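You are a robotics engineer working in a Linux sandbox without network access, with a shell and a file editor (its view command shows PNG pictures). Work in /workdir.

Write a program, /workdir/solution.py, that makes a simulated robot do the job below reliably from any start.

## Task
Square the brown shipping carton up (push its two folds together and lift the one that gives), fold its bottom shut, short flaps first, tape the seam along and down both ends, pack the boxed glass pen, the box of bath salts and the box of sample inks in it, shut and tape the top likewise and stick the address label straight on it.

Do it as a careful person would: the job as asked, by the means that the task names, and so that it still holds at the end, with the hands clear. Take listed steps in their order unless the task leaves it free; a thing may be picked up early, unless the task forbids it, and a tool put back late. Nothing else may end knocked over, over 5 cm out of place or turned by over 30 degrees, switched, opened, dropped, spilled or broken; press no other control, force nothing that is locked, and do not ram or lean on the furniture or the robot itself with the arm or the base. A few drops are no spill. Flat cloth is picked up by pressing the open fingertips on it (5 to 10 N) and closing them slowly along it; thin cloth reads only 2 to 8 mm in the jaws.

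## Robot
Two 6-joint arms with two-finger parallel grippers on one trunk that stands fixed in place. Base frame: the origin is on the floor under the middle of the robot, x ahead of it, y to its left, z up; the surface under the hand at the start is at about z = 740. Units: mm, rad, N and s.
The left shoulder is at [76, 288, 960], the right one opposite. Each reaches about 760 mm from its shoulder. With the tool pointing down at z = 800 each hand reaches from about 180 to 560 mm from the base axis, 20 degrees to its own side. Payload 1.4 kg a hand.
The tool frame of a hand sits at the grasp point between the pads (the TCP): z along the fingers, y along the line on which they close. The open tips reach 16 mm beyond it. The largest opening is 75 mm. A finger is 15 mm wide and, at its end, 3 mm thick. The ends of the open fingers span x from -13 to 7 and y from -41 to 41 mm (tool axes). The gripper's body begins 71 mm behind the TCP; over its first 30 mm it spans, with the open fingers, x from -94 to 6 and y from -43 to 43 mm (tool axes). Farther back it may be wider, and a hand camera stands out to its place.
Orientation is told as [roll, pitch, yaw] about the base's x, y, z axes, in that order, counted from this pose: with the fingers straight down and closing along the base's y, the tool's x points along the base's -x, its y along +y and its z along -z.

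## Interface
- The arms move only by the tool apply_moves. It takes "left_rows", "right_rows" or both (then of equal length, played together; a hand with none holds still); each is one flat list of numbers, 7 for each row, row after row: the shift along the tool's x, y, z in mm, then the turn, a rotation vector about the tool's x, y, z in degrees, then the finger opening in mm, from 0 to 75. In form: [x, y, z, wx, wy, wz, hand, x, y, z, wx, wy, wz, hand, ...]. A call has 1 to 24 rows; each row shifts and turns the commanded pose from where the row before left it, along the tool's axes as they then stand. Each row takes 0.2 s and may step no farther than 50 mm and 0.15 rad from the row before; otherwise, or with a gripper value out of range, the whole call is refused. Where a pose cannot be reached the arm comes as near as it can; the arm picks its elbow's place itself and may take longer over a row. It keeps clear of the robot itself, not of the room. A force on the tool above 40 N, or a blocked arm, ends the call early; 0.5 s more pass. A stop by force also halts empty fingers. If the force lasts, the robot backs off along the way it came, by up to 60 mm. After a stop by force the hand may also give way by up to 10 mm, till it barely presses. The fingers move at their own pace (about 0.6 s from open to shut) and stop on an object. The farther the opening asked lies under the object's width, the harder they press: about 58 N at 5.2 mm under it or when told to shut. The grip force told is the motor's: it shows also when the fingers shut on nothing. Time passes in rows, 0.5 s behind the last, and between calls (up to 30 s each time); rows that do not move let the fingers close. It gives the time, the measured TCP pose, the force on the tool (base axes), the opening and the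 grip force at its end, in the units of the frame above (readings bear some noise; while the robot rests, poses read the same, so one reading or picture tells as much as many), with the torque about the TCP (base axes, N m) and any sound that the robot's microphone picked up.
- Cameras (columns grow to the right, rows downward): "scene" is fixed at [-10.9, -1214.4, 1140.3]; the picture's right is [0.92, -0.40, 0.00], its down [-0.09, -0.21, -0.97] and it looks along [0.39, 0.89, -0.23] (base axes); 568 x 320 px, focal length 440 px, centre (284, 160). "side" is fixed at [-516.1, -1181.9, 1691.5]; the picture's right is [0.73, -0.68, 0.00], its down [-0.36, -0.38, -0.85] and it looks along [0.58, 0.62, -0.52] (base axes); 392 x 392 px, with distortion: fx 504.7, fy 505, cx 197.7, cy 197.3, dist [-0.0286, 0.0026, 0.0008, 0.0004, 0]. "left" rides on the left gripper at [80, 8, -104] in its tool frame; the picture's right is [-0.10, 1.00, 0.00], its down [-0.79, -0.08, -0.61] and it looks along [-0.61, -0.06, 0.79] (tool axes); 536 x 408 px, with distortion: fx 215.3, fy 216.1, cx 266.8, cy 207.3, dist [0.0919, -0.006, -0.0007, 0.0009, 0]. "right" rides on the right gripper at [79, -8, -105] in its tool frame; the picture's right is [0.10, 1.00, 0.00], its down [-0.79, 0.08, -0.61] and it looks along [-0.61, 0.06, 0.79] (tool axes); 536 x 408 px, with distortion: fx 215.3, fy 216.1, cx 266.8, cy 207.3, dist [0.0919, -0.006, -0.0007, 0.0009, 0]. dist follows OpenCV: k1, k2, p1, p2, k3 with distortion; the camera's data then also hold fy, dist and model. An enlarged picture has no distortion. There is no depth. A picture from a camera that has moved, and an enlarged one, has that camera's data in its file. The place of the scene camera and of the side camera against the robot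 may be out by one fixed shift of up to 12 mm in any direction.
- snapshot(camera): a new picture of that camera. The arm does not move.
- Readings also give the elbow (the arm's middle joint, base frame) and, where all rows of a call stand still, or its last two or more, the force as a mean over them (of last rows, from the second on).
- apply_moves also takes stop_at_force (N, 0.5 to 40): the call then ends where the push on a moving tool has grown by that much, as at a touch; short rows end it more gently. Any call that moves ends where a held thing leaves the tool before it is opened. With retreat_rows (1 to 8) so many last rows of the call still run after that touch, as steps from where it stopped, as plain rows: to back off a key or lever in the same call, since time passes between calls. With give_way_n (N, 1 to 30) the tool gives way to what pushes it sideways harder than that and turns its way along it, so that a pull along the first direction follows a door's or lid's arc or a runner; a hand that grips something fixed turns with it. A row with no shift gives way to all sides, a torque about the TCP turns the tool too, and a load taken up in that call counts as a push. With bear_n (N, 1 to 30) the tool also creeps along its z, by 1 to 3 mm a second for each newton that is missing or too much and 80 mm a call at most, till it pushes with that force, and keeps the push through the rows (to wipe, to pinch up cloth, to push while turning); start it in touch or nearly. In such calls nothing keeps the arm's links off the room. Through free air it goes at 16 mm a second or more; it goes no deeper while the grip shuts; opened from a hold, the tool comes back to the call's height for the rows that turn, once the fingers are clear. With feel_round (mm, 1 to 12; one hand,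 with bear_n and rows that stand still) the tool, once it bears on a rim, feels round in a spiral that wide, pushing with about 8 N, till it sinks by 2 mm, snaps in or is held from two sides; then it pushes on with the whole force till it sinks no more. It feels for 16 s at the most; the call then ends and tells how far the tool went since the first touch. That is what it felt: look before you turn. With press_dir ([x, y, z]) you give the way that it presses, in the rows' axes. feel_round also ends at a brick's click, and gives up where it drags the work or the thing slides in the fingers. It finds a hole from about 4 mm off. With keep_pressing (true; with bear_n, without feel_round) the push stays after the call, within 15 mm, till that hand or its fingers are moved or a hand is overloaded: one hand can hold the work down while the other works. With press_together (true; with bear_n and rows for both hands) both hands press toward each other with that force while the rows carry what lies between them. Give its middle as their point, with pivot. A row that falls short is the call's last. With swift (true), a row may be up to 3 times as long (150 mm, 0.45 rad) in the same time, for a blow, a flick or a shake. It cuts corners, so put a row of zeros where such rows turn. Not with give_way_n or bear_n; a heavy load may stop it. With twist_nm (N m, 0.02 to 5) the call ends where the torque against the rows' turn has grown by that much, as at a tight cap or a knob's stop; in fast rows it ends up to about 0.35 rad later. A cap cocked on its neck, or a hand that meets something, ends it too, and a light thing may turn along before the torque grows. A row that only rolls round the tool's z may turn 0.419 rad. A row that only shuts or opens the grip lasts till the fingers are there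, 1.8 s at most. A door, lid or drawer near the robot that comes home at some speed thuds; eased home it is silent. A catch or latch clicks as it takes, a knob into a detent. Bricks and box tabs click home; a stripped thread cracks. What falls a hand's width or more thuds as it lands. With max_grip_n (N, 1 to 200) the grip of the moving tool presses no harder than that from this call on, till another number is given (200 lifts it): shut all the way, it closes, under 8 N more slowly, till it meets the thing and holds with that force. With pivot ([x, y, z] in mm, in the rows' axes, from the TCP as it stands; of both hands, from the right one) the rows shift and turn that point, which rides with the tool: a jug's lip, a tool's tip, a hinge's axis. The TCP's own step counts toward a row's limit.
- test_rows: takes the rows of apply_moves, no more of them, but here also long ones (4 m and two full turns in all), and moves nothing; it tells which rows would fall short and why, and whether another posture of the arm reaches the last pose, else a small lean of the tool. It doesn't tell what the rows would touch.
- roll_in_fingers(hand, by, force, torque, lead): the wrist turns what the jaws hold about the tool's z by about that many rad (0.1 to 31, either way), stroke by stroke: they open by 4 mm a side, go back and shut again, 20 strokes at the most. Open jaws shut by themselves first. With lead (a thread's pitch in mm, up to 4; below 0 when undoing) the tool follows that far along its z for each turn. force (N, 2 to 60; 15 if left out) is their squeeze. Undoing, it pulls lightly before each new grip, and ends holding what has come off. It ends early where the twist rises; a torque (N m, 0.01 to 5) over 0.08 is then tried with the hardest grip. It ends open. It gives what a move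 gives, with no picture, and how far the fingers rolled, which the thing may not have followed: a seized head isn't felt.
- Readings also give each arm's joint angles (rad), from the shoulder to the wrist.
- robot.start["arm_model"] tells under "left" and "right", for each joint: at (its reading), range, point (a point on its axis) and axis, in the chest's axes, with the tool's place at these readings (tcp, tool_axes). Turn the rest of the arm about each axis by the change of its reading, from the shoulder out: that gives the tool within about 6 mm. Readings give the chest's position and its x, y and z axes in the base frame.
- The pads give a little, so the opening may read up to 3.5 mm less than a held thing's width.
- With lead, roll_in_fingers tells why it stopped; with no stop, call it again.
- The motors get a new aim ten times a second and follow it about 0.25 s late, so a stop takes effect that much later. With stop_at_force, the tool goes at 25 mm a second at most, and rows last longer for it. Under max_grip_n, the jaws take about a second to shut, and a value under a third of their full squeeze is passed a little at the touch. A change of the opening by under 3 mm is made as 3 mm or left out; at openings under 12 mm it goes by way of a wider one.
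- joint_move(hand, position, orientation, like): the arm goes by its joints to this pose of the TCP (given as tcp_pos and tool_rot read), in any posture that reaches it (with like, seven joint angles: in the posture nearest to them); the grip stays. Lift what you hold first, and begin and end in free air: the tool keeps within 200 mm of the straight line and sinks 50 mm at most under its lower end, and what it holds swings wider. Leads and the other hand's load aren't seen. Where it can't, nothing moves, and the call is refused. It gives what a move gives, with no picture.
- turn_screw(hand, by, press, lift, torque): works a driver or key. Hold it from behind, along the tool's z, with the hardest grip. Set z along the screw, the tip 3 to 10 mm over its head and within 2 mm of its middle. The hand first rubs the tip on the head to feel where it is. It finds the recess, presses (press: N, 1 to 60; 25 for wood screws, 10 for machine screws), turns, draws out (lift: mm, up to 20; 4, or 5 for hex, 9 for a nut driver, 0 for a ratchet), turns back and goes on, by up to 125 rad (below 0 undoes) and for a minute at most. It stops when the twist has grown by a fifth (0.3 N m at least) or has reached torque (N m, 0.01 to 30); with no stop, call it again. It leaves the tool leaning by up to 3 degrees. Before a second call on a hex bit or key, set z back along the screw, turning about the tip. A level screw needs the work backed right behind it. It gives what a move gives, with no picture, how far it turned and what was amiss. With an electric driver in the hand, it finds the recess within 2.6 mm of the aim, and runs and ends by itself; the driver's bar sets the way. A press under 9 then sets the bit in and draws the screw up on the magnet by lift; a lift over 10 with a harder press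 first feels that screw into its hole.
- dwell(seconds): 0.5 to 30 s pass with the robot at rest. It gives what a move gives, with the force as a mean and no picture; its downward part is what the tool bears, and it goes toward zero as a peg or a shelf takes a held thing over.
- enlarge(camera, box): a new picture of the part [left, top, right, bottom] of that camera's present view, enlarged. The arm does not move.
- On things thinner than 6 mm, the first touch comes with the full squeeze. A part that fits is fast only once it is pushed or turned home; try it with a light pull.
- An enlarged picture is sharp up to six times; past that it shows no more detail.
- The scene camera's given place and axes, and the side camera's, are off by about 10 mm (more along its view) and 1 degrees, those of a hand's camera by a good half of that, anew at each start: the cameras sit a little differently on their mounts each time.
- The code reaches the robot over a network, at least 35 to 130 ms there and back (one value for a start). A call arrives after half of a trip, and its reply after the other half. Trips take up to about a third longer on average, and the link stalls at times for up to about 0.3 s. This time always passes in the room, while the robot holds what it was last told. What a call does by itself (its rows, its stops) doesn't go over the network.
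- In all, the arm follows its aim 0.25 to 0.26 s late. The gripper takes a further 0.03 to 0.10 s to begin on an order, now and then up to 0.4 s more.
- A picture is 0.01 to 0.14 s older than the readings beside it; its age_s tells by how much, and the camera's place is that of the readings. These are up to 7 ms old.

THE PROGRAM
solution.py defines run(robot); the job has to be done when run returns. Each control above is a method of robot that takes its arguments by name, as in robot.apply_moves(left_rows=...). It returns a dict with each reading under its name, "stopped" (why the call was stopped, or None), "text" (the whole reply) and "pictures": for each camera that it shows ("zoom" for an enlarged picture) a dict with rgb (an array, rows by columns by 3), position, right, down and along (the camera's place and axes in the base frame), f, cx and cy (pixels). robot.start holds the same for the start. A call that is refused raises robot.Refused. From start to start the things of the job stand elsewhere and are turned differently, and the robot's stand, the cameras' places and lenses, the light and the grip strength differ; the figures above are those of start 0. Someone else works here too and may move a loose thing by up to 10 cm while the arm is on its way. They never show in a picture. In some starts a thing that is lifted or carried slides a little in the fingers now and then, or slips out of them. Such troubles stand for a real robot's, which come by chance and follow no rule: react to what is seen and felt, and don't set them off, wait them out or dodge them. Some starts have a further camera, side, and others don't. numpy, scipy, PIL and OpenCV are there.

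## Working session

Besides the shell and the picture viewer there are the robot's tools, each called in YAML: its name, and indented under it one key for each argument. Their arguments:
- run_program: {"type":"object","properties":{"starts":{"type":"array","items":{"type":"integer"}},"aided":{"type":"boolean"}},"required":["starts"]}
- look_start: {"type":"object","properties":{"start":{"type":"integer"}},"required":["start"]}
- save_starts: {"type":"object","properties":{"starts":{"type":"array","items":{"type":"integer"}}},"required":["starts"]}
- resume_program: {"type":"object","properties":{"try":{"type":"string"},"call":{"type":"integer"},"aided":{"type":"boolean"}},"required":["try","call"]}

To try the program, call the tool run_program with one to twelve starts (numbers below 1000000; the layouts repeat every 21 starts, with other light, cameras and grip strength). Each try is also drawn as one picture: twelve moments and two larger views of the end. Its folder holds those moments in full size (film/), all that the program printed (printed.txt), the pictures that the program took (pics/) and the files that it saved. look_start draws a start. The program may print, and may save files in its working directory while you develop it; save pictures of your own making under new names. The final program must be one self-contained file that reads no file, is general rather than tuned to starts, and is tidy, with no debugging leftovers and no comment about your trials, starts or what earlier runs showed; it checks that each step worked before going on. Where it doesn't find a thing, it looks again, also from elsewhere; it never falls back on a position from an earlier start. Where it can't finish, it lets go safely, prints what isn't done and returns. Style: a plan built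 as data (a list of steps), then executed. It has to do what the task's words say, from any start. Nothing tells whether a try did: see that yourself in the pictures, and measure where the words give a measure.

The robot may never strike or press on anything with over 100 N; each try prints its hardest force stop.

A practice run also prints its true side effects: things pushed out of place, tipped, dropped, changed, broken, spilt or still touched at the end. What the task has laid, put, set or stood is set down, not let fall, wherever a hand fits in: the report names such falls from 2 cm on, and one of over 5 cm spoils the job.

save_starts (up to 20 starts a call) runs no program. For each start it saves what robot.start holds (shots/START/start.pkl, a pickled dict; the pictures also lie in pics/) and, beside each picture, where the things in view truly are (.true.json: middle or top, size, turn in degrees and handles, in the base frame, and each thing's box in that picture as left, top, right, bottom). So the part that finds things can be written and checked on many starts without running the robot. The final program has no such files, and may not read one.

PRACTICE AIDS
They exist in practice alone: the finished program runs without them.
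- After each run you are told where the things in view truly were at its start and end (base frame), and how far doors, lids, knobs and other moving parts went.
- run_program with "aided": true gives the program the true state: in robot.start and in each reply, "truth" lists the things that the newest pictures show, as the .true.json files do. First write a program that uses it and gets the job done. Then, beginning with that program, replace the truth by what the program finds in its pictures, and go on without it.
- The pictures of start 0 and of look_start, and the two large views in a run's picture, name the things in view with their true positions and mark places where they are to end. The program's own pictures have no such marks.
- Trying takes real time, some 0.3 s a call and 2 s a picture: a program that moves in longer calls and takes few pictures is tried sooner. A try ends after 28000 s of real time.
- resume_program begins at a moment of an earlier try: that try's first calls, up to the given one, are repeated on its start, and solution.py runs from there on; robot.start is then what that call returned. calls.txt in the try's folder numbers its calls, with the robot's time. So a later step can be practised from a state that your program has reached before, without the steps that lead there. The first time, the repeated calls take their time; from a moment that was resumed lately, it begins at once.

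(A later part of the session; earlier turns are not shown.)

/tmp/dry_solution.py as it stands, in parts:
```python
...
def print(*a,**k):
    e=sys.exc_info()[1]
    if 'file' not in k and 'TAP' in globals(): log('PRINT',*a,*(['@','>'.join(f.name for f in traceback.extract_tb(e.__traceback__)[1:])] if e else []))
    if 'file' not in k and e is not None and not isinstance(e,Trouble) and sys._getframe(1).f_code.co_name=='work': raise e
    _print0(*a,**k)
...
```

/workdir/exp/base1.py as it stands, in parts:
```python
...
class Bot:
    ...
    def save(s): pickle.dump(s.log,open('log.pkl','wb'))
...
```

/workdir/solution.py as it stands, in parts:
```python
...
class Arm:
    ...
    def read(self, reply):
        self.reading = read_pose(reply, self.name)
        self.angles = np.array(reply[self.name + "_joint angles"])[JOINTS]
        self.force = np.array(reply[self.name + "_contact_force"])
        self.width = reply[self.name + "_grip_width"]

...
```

View /tmp/ma.png

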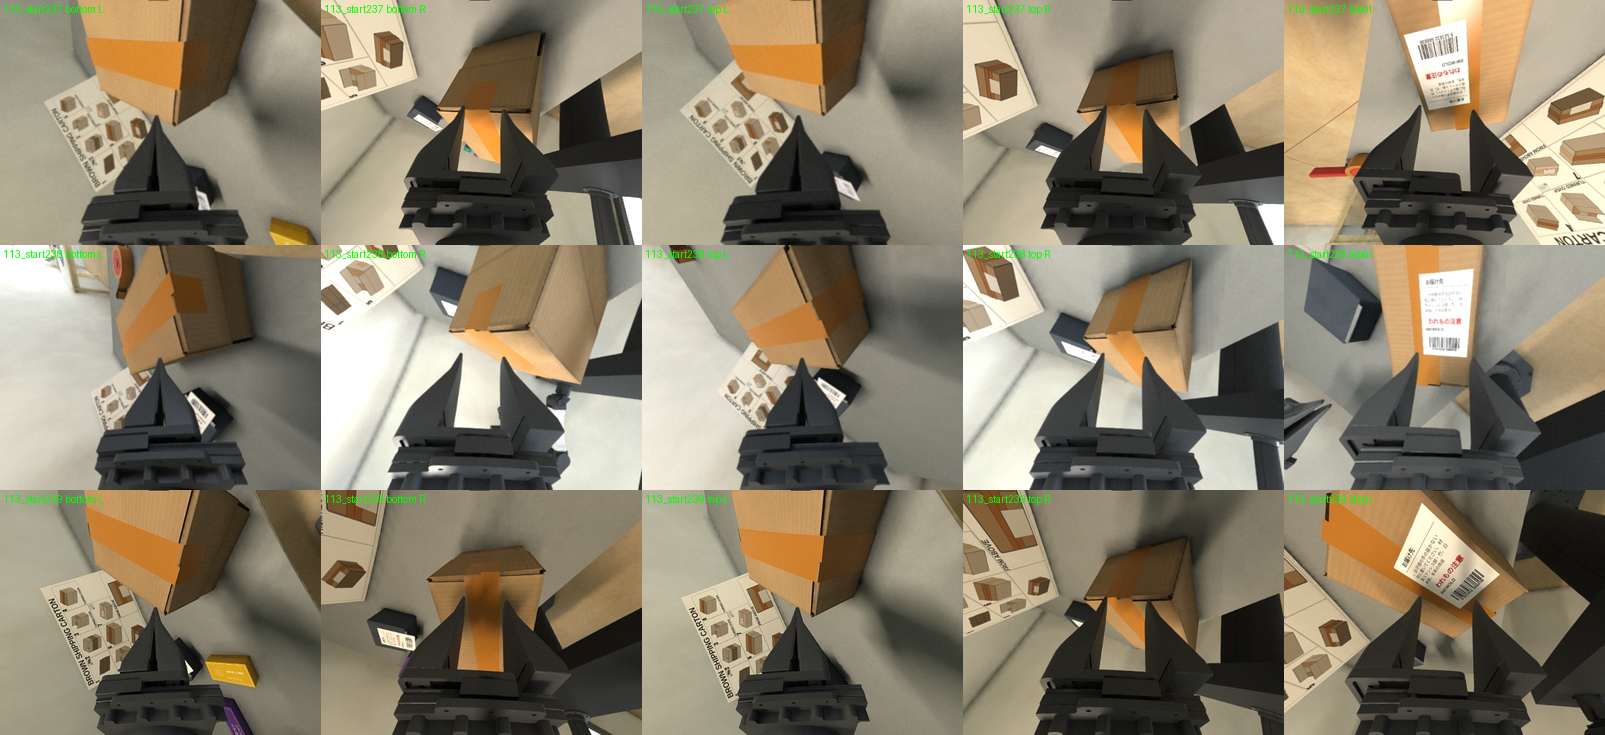

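View /tmp/mb.png

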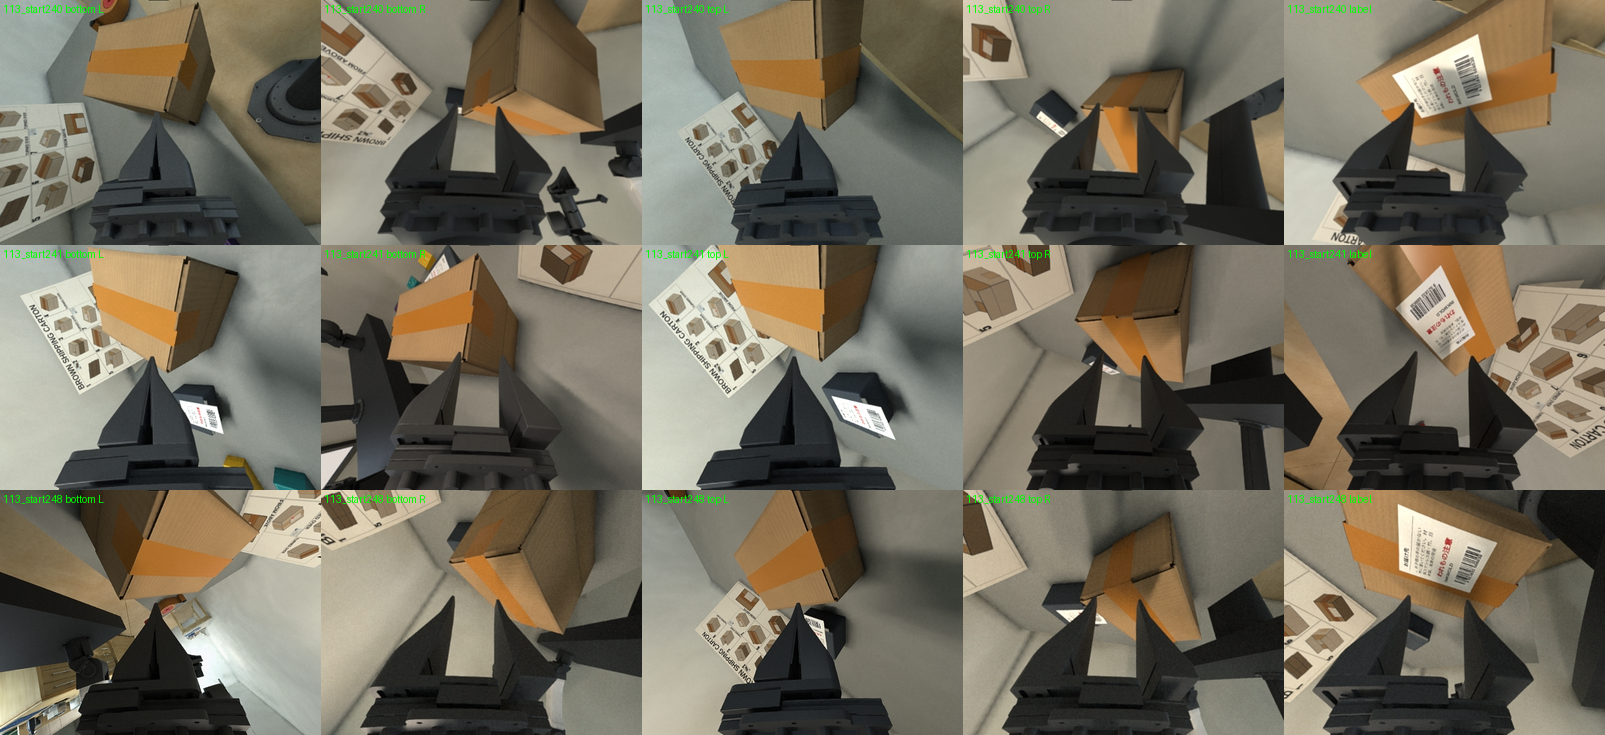

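```bash
cd /workdir && python3 - <<'E'
import glob,os
from PIL import Image, ImageDraw
d='/workdir/runs/113_start240'
pics=[p for p in sorted(glob.glob(d+'/pics/*.png'),key=lambda f:int(os.path.basename(f).split('_')[0])) if not os.path.basename(p).startswith('000')]
calls=[l.split() for l in open(d+'/calls.txt') if l[0].isdigit()]
shots=[c for c in calls if c[3] in('snapshot','enlarge')]
W,H=321,245
M=Image.new('RGB',(6*W,4*H))
for r,(a,b) in enumerate(((724,775),(893,940),(1043,1085),(1085,1200))):
    sel=[(p,c[1]) for p,c in zip(pics,shots) if a<=float(c[1])<=b][:6]
    for i,(p,t) in enumerate(sel):
        im=Image.open(p).convert('RGB').resize((W,H),Image.LANCZOS); ImageDraw.Draw(im).text((3,3),os.path.basename(p)+' '+t,fill=(0,255,0)); M.paste(im,(i*W,r*H))
M.save('/tmp/m2.png')
E
sed -n '/    def taped/,$p' src/sight.py; cat src/taping.py
```

```text
    def taped(self, carton, lenient):
        """Whether tape, which is redder than the card, runs along the whole seam and down both ends. Each hand looks at its end."""
        seam, end = seam_of(carton), LENGTH / 2 + BOARD
        stations = np.array([[x, 0, 0] for x in np.linspace(-0.92, 0.92, 11) * end] + [[x, 0, -z] for x in (-end, end) for z in (12, 20, 28)])
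        points, unseen = apply(seam, stations + np.multiply.outer([-7, 7, -48, 48], Y)[:, None]), np.ones(len(stations), bool)
        for arm in self.rig.arms:
            self.rig.park(self.rig.other(arm))
            near, bearing = arm.side * stations[:, 0] < 1, heading(-arm.side * seam[:3, 0])
            for elevations, swing in (((25, 48), 45), ((45, 62), 35), ((15, 35), 65), ((30, 70), 70)):
                picture = self.rig.watch(arm, points[:, near & unseen].reshape(-1, 3), (190, 330), elevations, (bearing - swing, bearing + swing))
                redness = sample(cv2.blur(picture.tint[..., 0], (3, 3)), picture.pixels(points))
                facing = (stations[:, 2] == 0) | (np.sign(stations[:, 0]) * apply(inv(seam), picture.frame[:3, 3])[0] > end + 30)
                shown = picture.shows(points).all(axis=0) & facing
                unseen &= ~(shown & (redness[:2].min(axis=0) > redness[2:].mean(axis=0) + 0.045))
                if not unseen[near].any():
                    break
        return unseen.sum() <= lenient

    def inside(self, arm, thing, carton):
        """Whether a thing shows through the carton's opening."""
        picture, mouth = self.rig.look(arm), seam_of(carton)
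        v, u = np.nonzero((picture.like(thing.colour) > 0.5) & ~picture.hidden)
        if len(u) < 150:
            return False
        places = apply(inv(mouth), picture.on_plane(np.column_stack([u, v]), thing.frame[2, 3] + thing.size[2] / 2))
        return (np.abs(places[:, :2]) < [LENGTH / 2, WIDTH / 2]).all(axis=1).sum() > 150
# ----------------------------------------------------------------------------------------------------------------------
# Taping a seam
# ----------------------------------------------------------------------------------------------------------------------

ROLLER, ROLLER_RADIUS = np.array([142, -49.5, 0]), 12.0
WALL_REACH, TAIL = LENGTH / 2 + BOARD + ROLLER_RADIUS, 44.0
DRAG = 0.9                                                        # N with which the running tape holds the gun back
Strip = namedtuple("Strip", "seam grasp start hold brace slopes")


def gun_at(seam, along_it, above, slope):
    """The gun's frame with its roller's axle at a place by the seam and its handle raised by a slope in degrees."""
    turned = seam[:3, :3] @ axes(-Y, X) @ rot(Z, -slope)
    return pose(apply(seam, [along_it, 0, above]) - turned @ ROLLER, turned)


def blade_reach(slope):
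    """Where along the seam the roller is when the gun leans on the left wall with its blade."""
    return -LENGTH / 2 - BOARD - max(ROLLER_RADIUS, 25.5 * np.sin(np.radians(slope)) - 10 * np.cos(np.radians(slope)))


STATIONS = [(WALL_REACH + 30, -TAIL), (WALL_REACH, -TAIL), (WALL_REACH, 0), (100, 12), (50, 12),
            (0, 12), (-50, 12), (-100, 12), (-WALL_REACH, 0), (-WALL_REACH, -TAIL), (blade_reach(50), -TAIL)]


class Taping:
    """The right hand draws the gun up the right wall, along the seam and down the left wall; the left holds the carton."""

    def __init__(self, rig, hands):
        self.rig, self.hands = rig, hands

    def plan(self, shut, grasp):
        """How to tape this carton with the gun in this grasp, or None."""
        rig, seam = self.rig, seam_of(shut)
        scene = dict(ignore=("carton", "table"), touched=[shut.boxes()] * 5, thrust=-15 * Z)
        slopes = np.array([0, 10, 20, 30, 36, 50, 60, 70, 80, 90])
        layers = [[gun_at(seam, *station, slope) @ grasp for slope in slopes] for station in STATIONS]
        costs, best = np.zeros((len(STATIONS), len(slopes))), None
        costs[:3, :-1] = costs[3, :-3] = costs[10, slopes != 50] = np.inf
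        for finish in slopes[2:5]:
            costs[7:10] = np.where(slopes == finish, 0, np.inf)
            gun = rig.plan(rig.right, layers, costs, np.abs(slopes[:, None] - slopes) < 35, ignore=("carton", "arm"), grip=22)
            if gun is None:
                continue
            for spot in ([-40, 0, 0], [-50, 30, 0], [-50, 62, 0]):
                points = apply(seam, spot) + np.outer([25, 0, 0, 0, 0], Z)
                with rig.right.supposing(push=rig.right.bend_for(gun.qs[7], -5 * Z - DRAG * seam[:3, 0], apply(inv(grasp), ROLLER))):
                    brace = rig.plan(rig.left, **fingertip_layers(points, np.tile(Z, (5, 1)), 52), **scene, others=gun.qs[[7, 7, 8, 9, 10]], grip=0)
                if brace and (best is None or gun.cost + brace.cost + spot[1] / 10 < best[0]):
                    best = gun.cost + brace.cost + spot[1] / 10, gun, brace
        if best is None:
            return None
        _, gun, brace = best
        turns, links, leans = paired_turns([0, 180], np.arange(-56, 57, 8))
        faces = np.array([seam @ pose([-55, 0, above], axes(-Y, X)) for above in (60, 30, 0, 0, 28)])
        hold = rig.plan(rig.left, faces[:, None] @ touching(0 * Y, Y, turns), ((np.abs(leans) - 40) / 25) ** 2, links, **scene,
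                        others=gun.qs[[0, 0, 2, 4, 4]], grip=75)
        return hold and Strip(seam, grasp, gun.qs[0], hold, brace, slopes[gun.picks])

    def roll(self, seam, grasp, keys, **options):
        """Takes the roller through places, each with the gun's slope and its push along the seam and upward.

        Gives where the roller has got to, by the seam."""
        arm, at = self.rig.right, apply(inv(grasp), ROLLER)
        self.rig.straight({arm: [gun_at(seam, *key[:3]) @ grasp for key in keys]},
                          {arm: [seam[:3, :3] @ [key[3], 0, key[4]] for key in keys]}, at=at, **{"step": 8, **options})
        self.note("roller", keys[-1], apply(inv(seam) @ arm.tool, at))
        return apply(inv(seam) @ arm.tool, at)

    def stick(self, roll):
        """Presses the roller on the right wall until tape is heard to come off the roll. Gives the push that it took."""
        for push in (-5, -6.5, -8):
            self.rig.heard = ""
            roll([(WALL_REACH, -TAIL - 8, 90, push, 0), (WALL_REACH, -TAIL, 90, push, 0)], rows=4)
            if "rip" in self.rig.heard:
                return push
        raise Trouble("the tape does not stick")

    def tape(self, strip, shut):
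        rig, (seam, grasp, _, hold, brace, slopes) = self.rig, strip
        left, right, lengthwise = rig.left, rig.right, seam[:3, 0]
        roll = partial(self.roll, seam, grasp)
        self.hands.expect(shut)
        self.hands.go_to({left: hold}, {left: 75})
        rig.straight({left: [hold.poses[1], blend(hold.poses[1], hold.poses[2], 0.5), hold.poses[2]]}, {left: np.outer([-2, -8, -14], Z)}, rows=4)
        self.hands.place_carton(shut)
        rig.fingers({left: 44})

        roll([(WALL_REACH + 8, -TAIL - 8, 90, 0, 0)])
        rig.settle(right, at=apply(inv(grasp), ROLLER))
        rig.straight({left: hold.poses[2]}, {left: -15 * Z + 2.5 * lengthwise}, rows=2)
        roll([(WALL_REACH, -TAIL - 8, 90, 0, 0)], rows=3)
        push = self.stick(roll)
        wall = roll([(WALL_REACH, -14, 90, push, 0)], step=5)[0]
        climbed = (roll([(WALL_REACH, above, 90, push, 0)], rows=2) for above in range(-4, 21, 4))
        reached = first((along_it for along_it, _, above in climbed if along_it < wall - 7 and above > 4), "the roller does not come up on to the carton")
        on_top = [(min(along_it, reached), above, slope, -DRAG, -7.5) for (along_it, above), slope in zip(STATIONS[3:8], slopes[3:8])]
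        roll(on_top[:2], rows=4)
        rig.straight({left: hold.poses[3:]}, rows=3)
        rig.park(left)
        roll(on_top[2:])

        slope = slopes[9]
        self.hands.go_to({left: brace})
        rig.straight({left: brace.poses[[1, 1]]}, {left: [0 * Z, -15 * Z - 2 * lengthwise]}, rows=4)
        self.note("braced")
        if not any(roll([(along_it, 12, slope, -2 * DRAG, -4.5)], rows=2)[2] < 3 for along_it in range(-108, -160, -5)):
            raise Trouble("the roller does not go over the carton's edge")
        above = next((above for above in (-8, -14, -20) if roll([(-WALL_REACH, above, slope, 1, 0)], rows=2)[2] < -6), -26)
        roll([(-WALL_REACH, above - 3, slope, 5.5, 0), (-WALL_REACH, above - 10, slope, 5.5, 0)], rows=4)
        roll([(-WALL_REACH, -TAIL - 4, slope, 5.5, 0)], step=5)
        rig.heard = ""
        for slope in (46, 52, 58):
            roll([(blade_reach(slope), -TAIL - 4, slope, 3, 0)], degrees=3)
            if "snap" in rig.heard:
                break
        roll([(blade_reach(slope) - 8, -TAIL - 4, slope, 0, 0)], rows=3)
        rig.straight({left: brace.poses[[1, 0]]}, rows=3)
        rig.park(left)
        for off in (40, 80, 130):
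            if "snap" not in rig.heard:
                roll([(-WALL_REACH - off, -TAIL - 4, 72, 0, 0)], degrees=4)
        rig.straight({right: shifted(right.target, 70 * Z - 25 * lengthwise)})
```

View /tmp/m2.png

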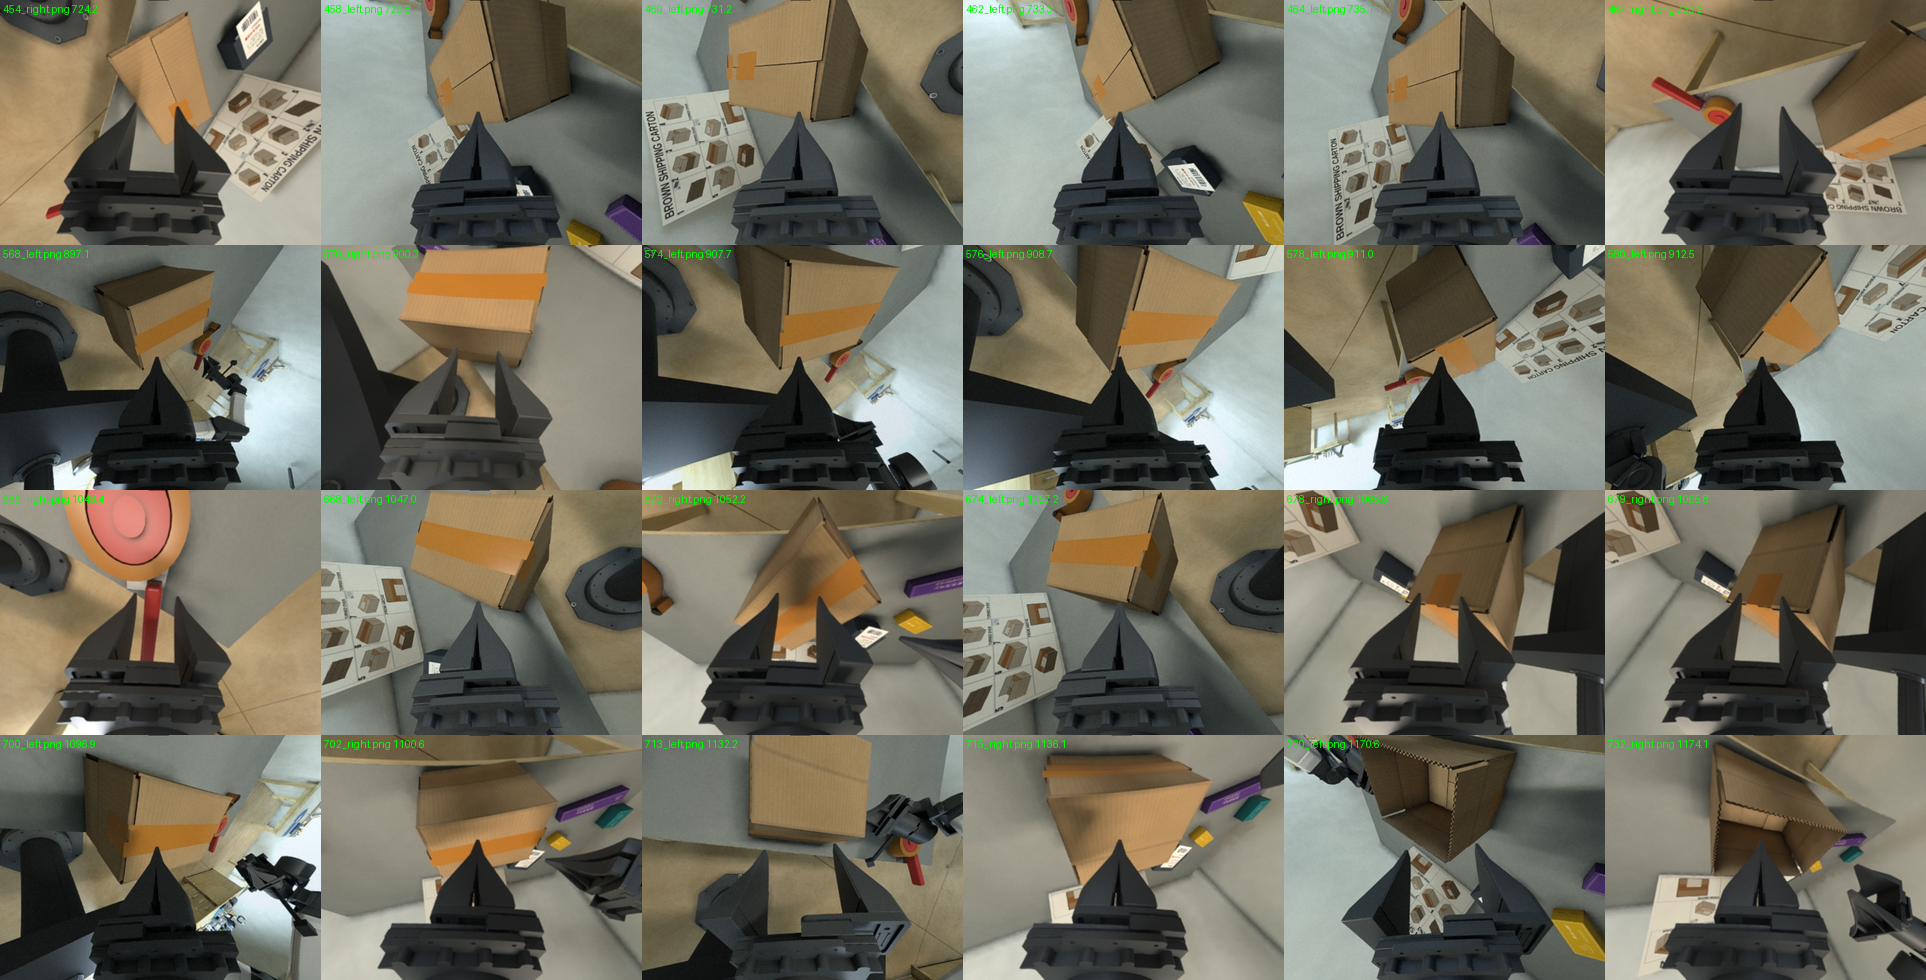

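```bash
cd /workdir && python3 - <<'E'
from PIL import Image, ImageDraw, ImageEnhance
im=Image.open('runs/113_start240/pics/700_left.png').convert('RGB').crop((120,20,260,260)).resize((560,960),Image.LANCZOS)
ImageEnhance.Brightness(im).enhance(1.8).save('/tmp/z.png')
E
python3 -c "import ast;ast.parse(open('/workdir/solution.py').read());print('parses')"; grep -nE "open\(|truth|pickle|\.note\(|print\(|imwrite|\.save\(|time\.sleep|TODO|start [0-9]+" solution.py; sed -n 1,27p solution.py; cmp solution.py runs/final_112.py && echo unchanged
```

```text
parses
3189:            print(f"{step.name}: {trouble}")
3199:    print("Not done: " + "; ".join(step.name for step in undone) if undone else "Done.")
"""Squares up a flat shipping carton, shuts and tapes its bottom, packs three boxes, shuts and tapes its top, and labels it.

The job is the list PLAN at the end of this file: each step has a method that does it and one that checks it.
Lengths are in mm and forces in N; joint angles are in rad and all other angles in degrees."""

import re
from collections import namedtuple
from contextlib import contextmanager, suppress
from functools import cached_property, partial
from itertools import product, tee

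import cv2
import numpy as np
from scipy.ndimage import gaussian_filter1d, map_coordinates
from scipy.spatial.transform import Rotation

# ----------------------------------------------------------------------------------------------------------------------
# Geometry
# ----------------------------------------------------------------------------------------------------------------------

TABLE = 740.0
DOWN = np.diag([-1.0, 1.0, -1.0])
X, Y, Z = np.eye(3)
SIGNS = np.mgrid[-1:2:2, -1:2:2, -1:2:2].reshape(3, -1).T
BOX_EDGES = np.array([[corner, corner | bit] for bit in (4, 2, 1) for corner in range(8) if not corner & bit])


unchanged
```

View /tmp/z.png

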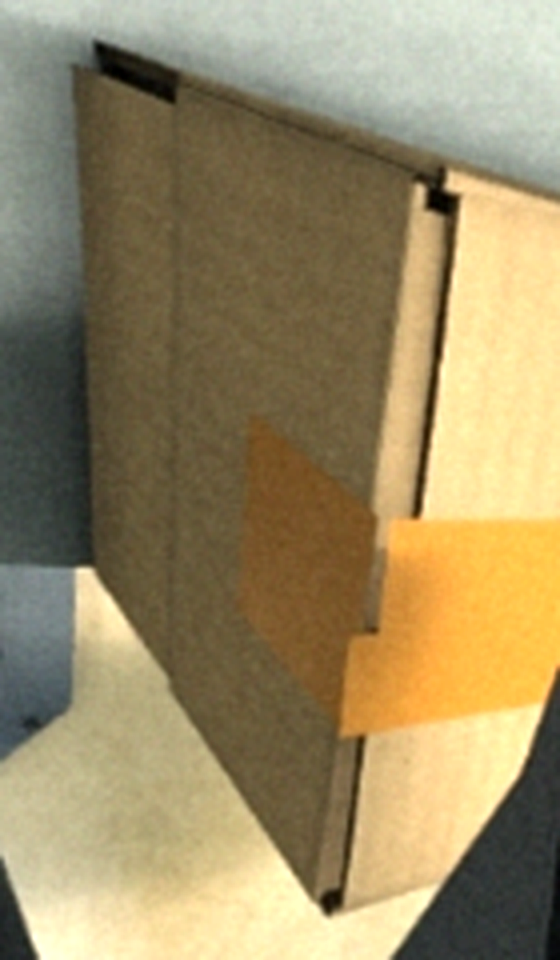

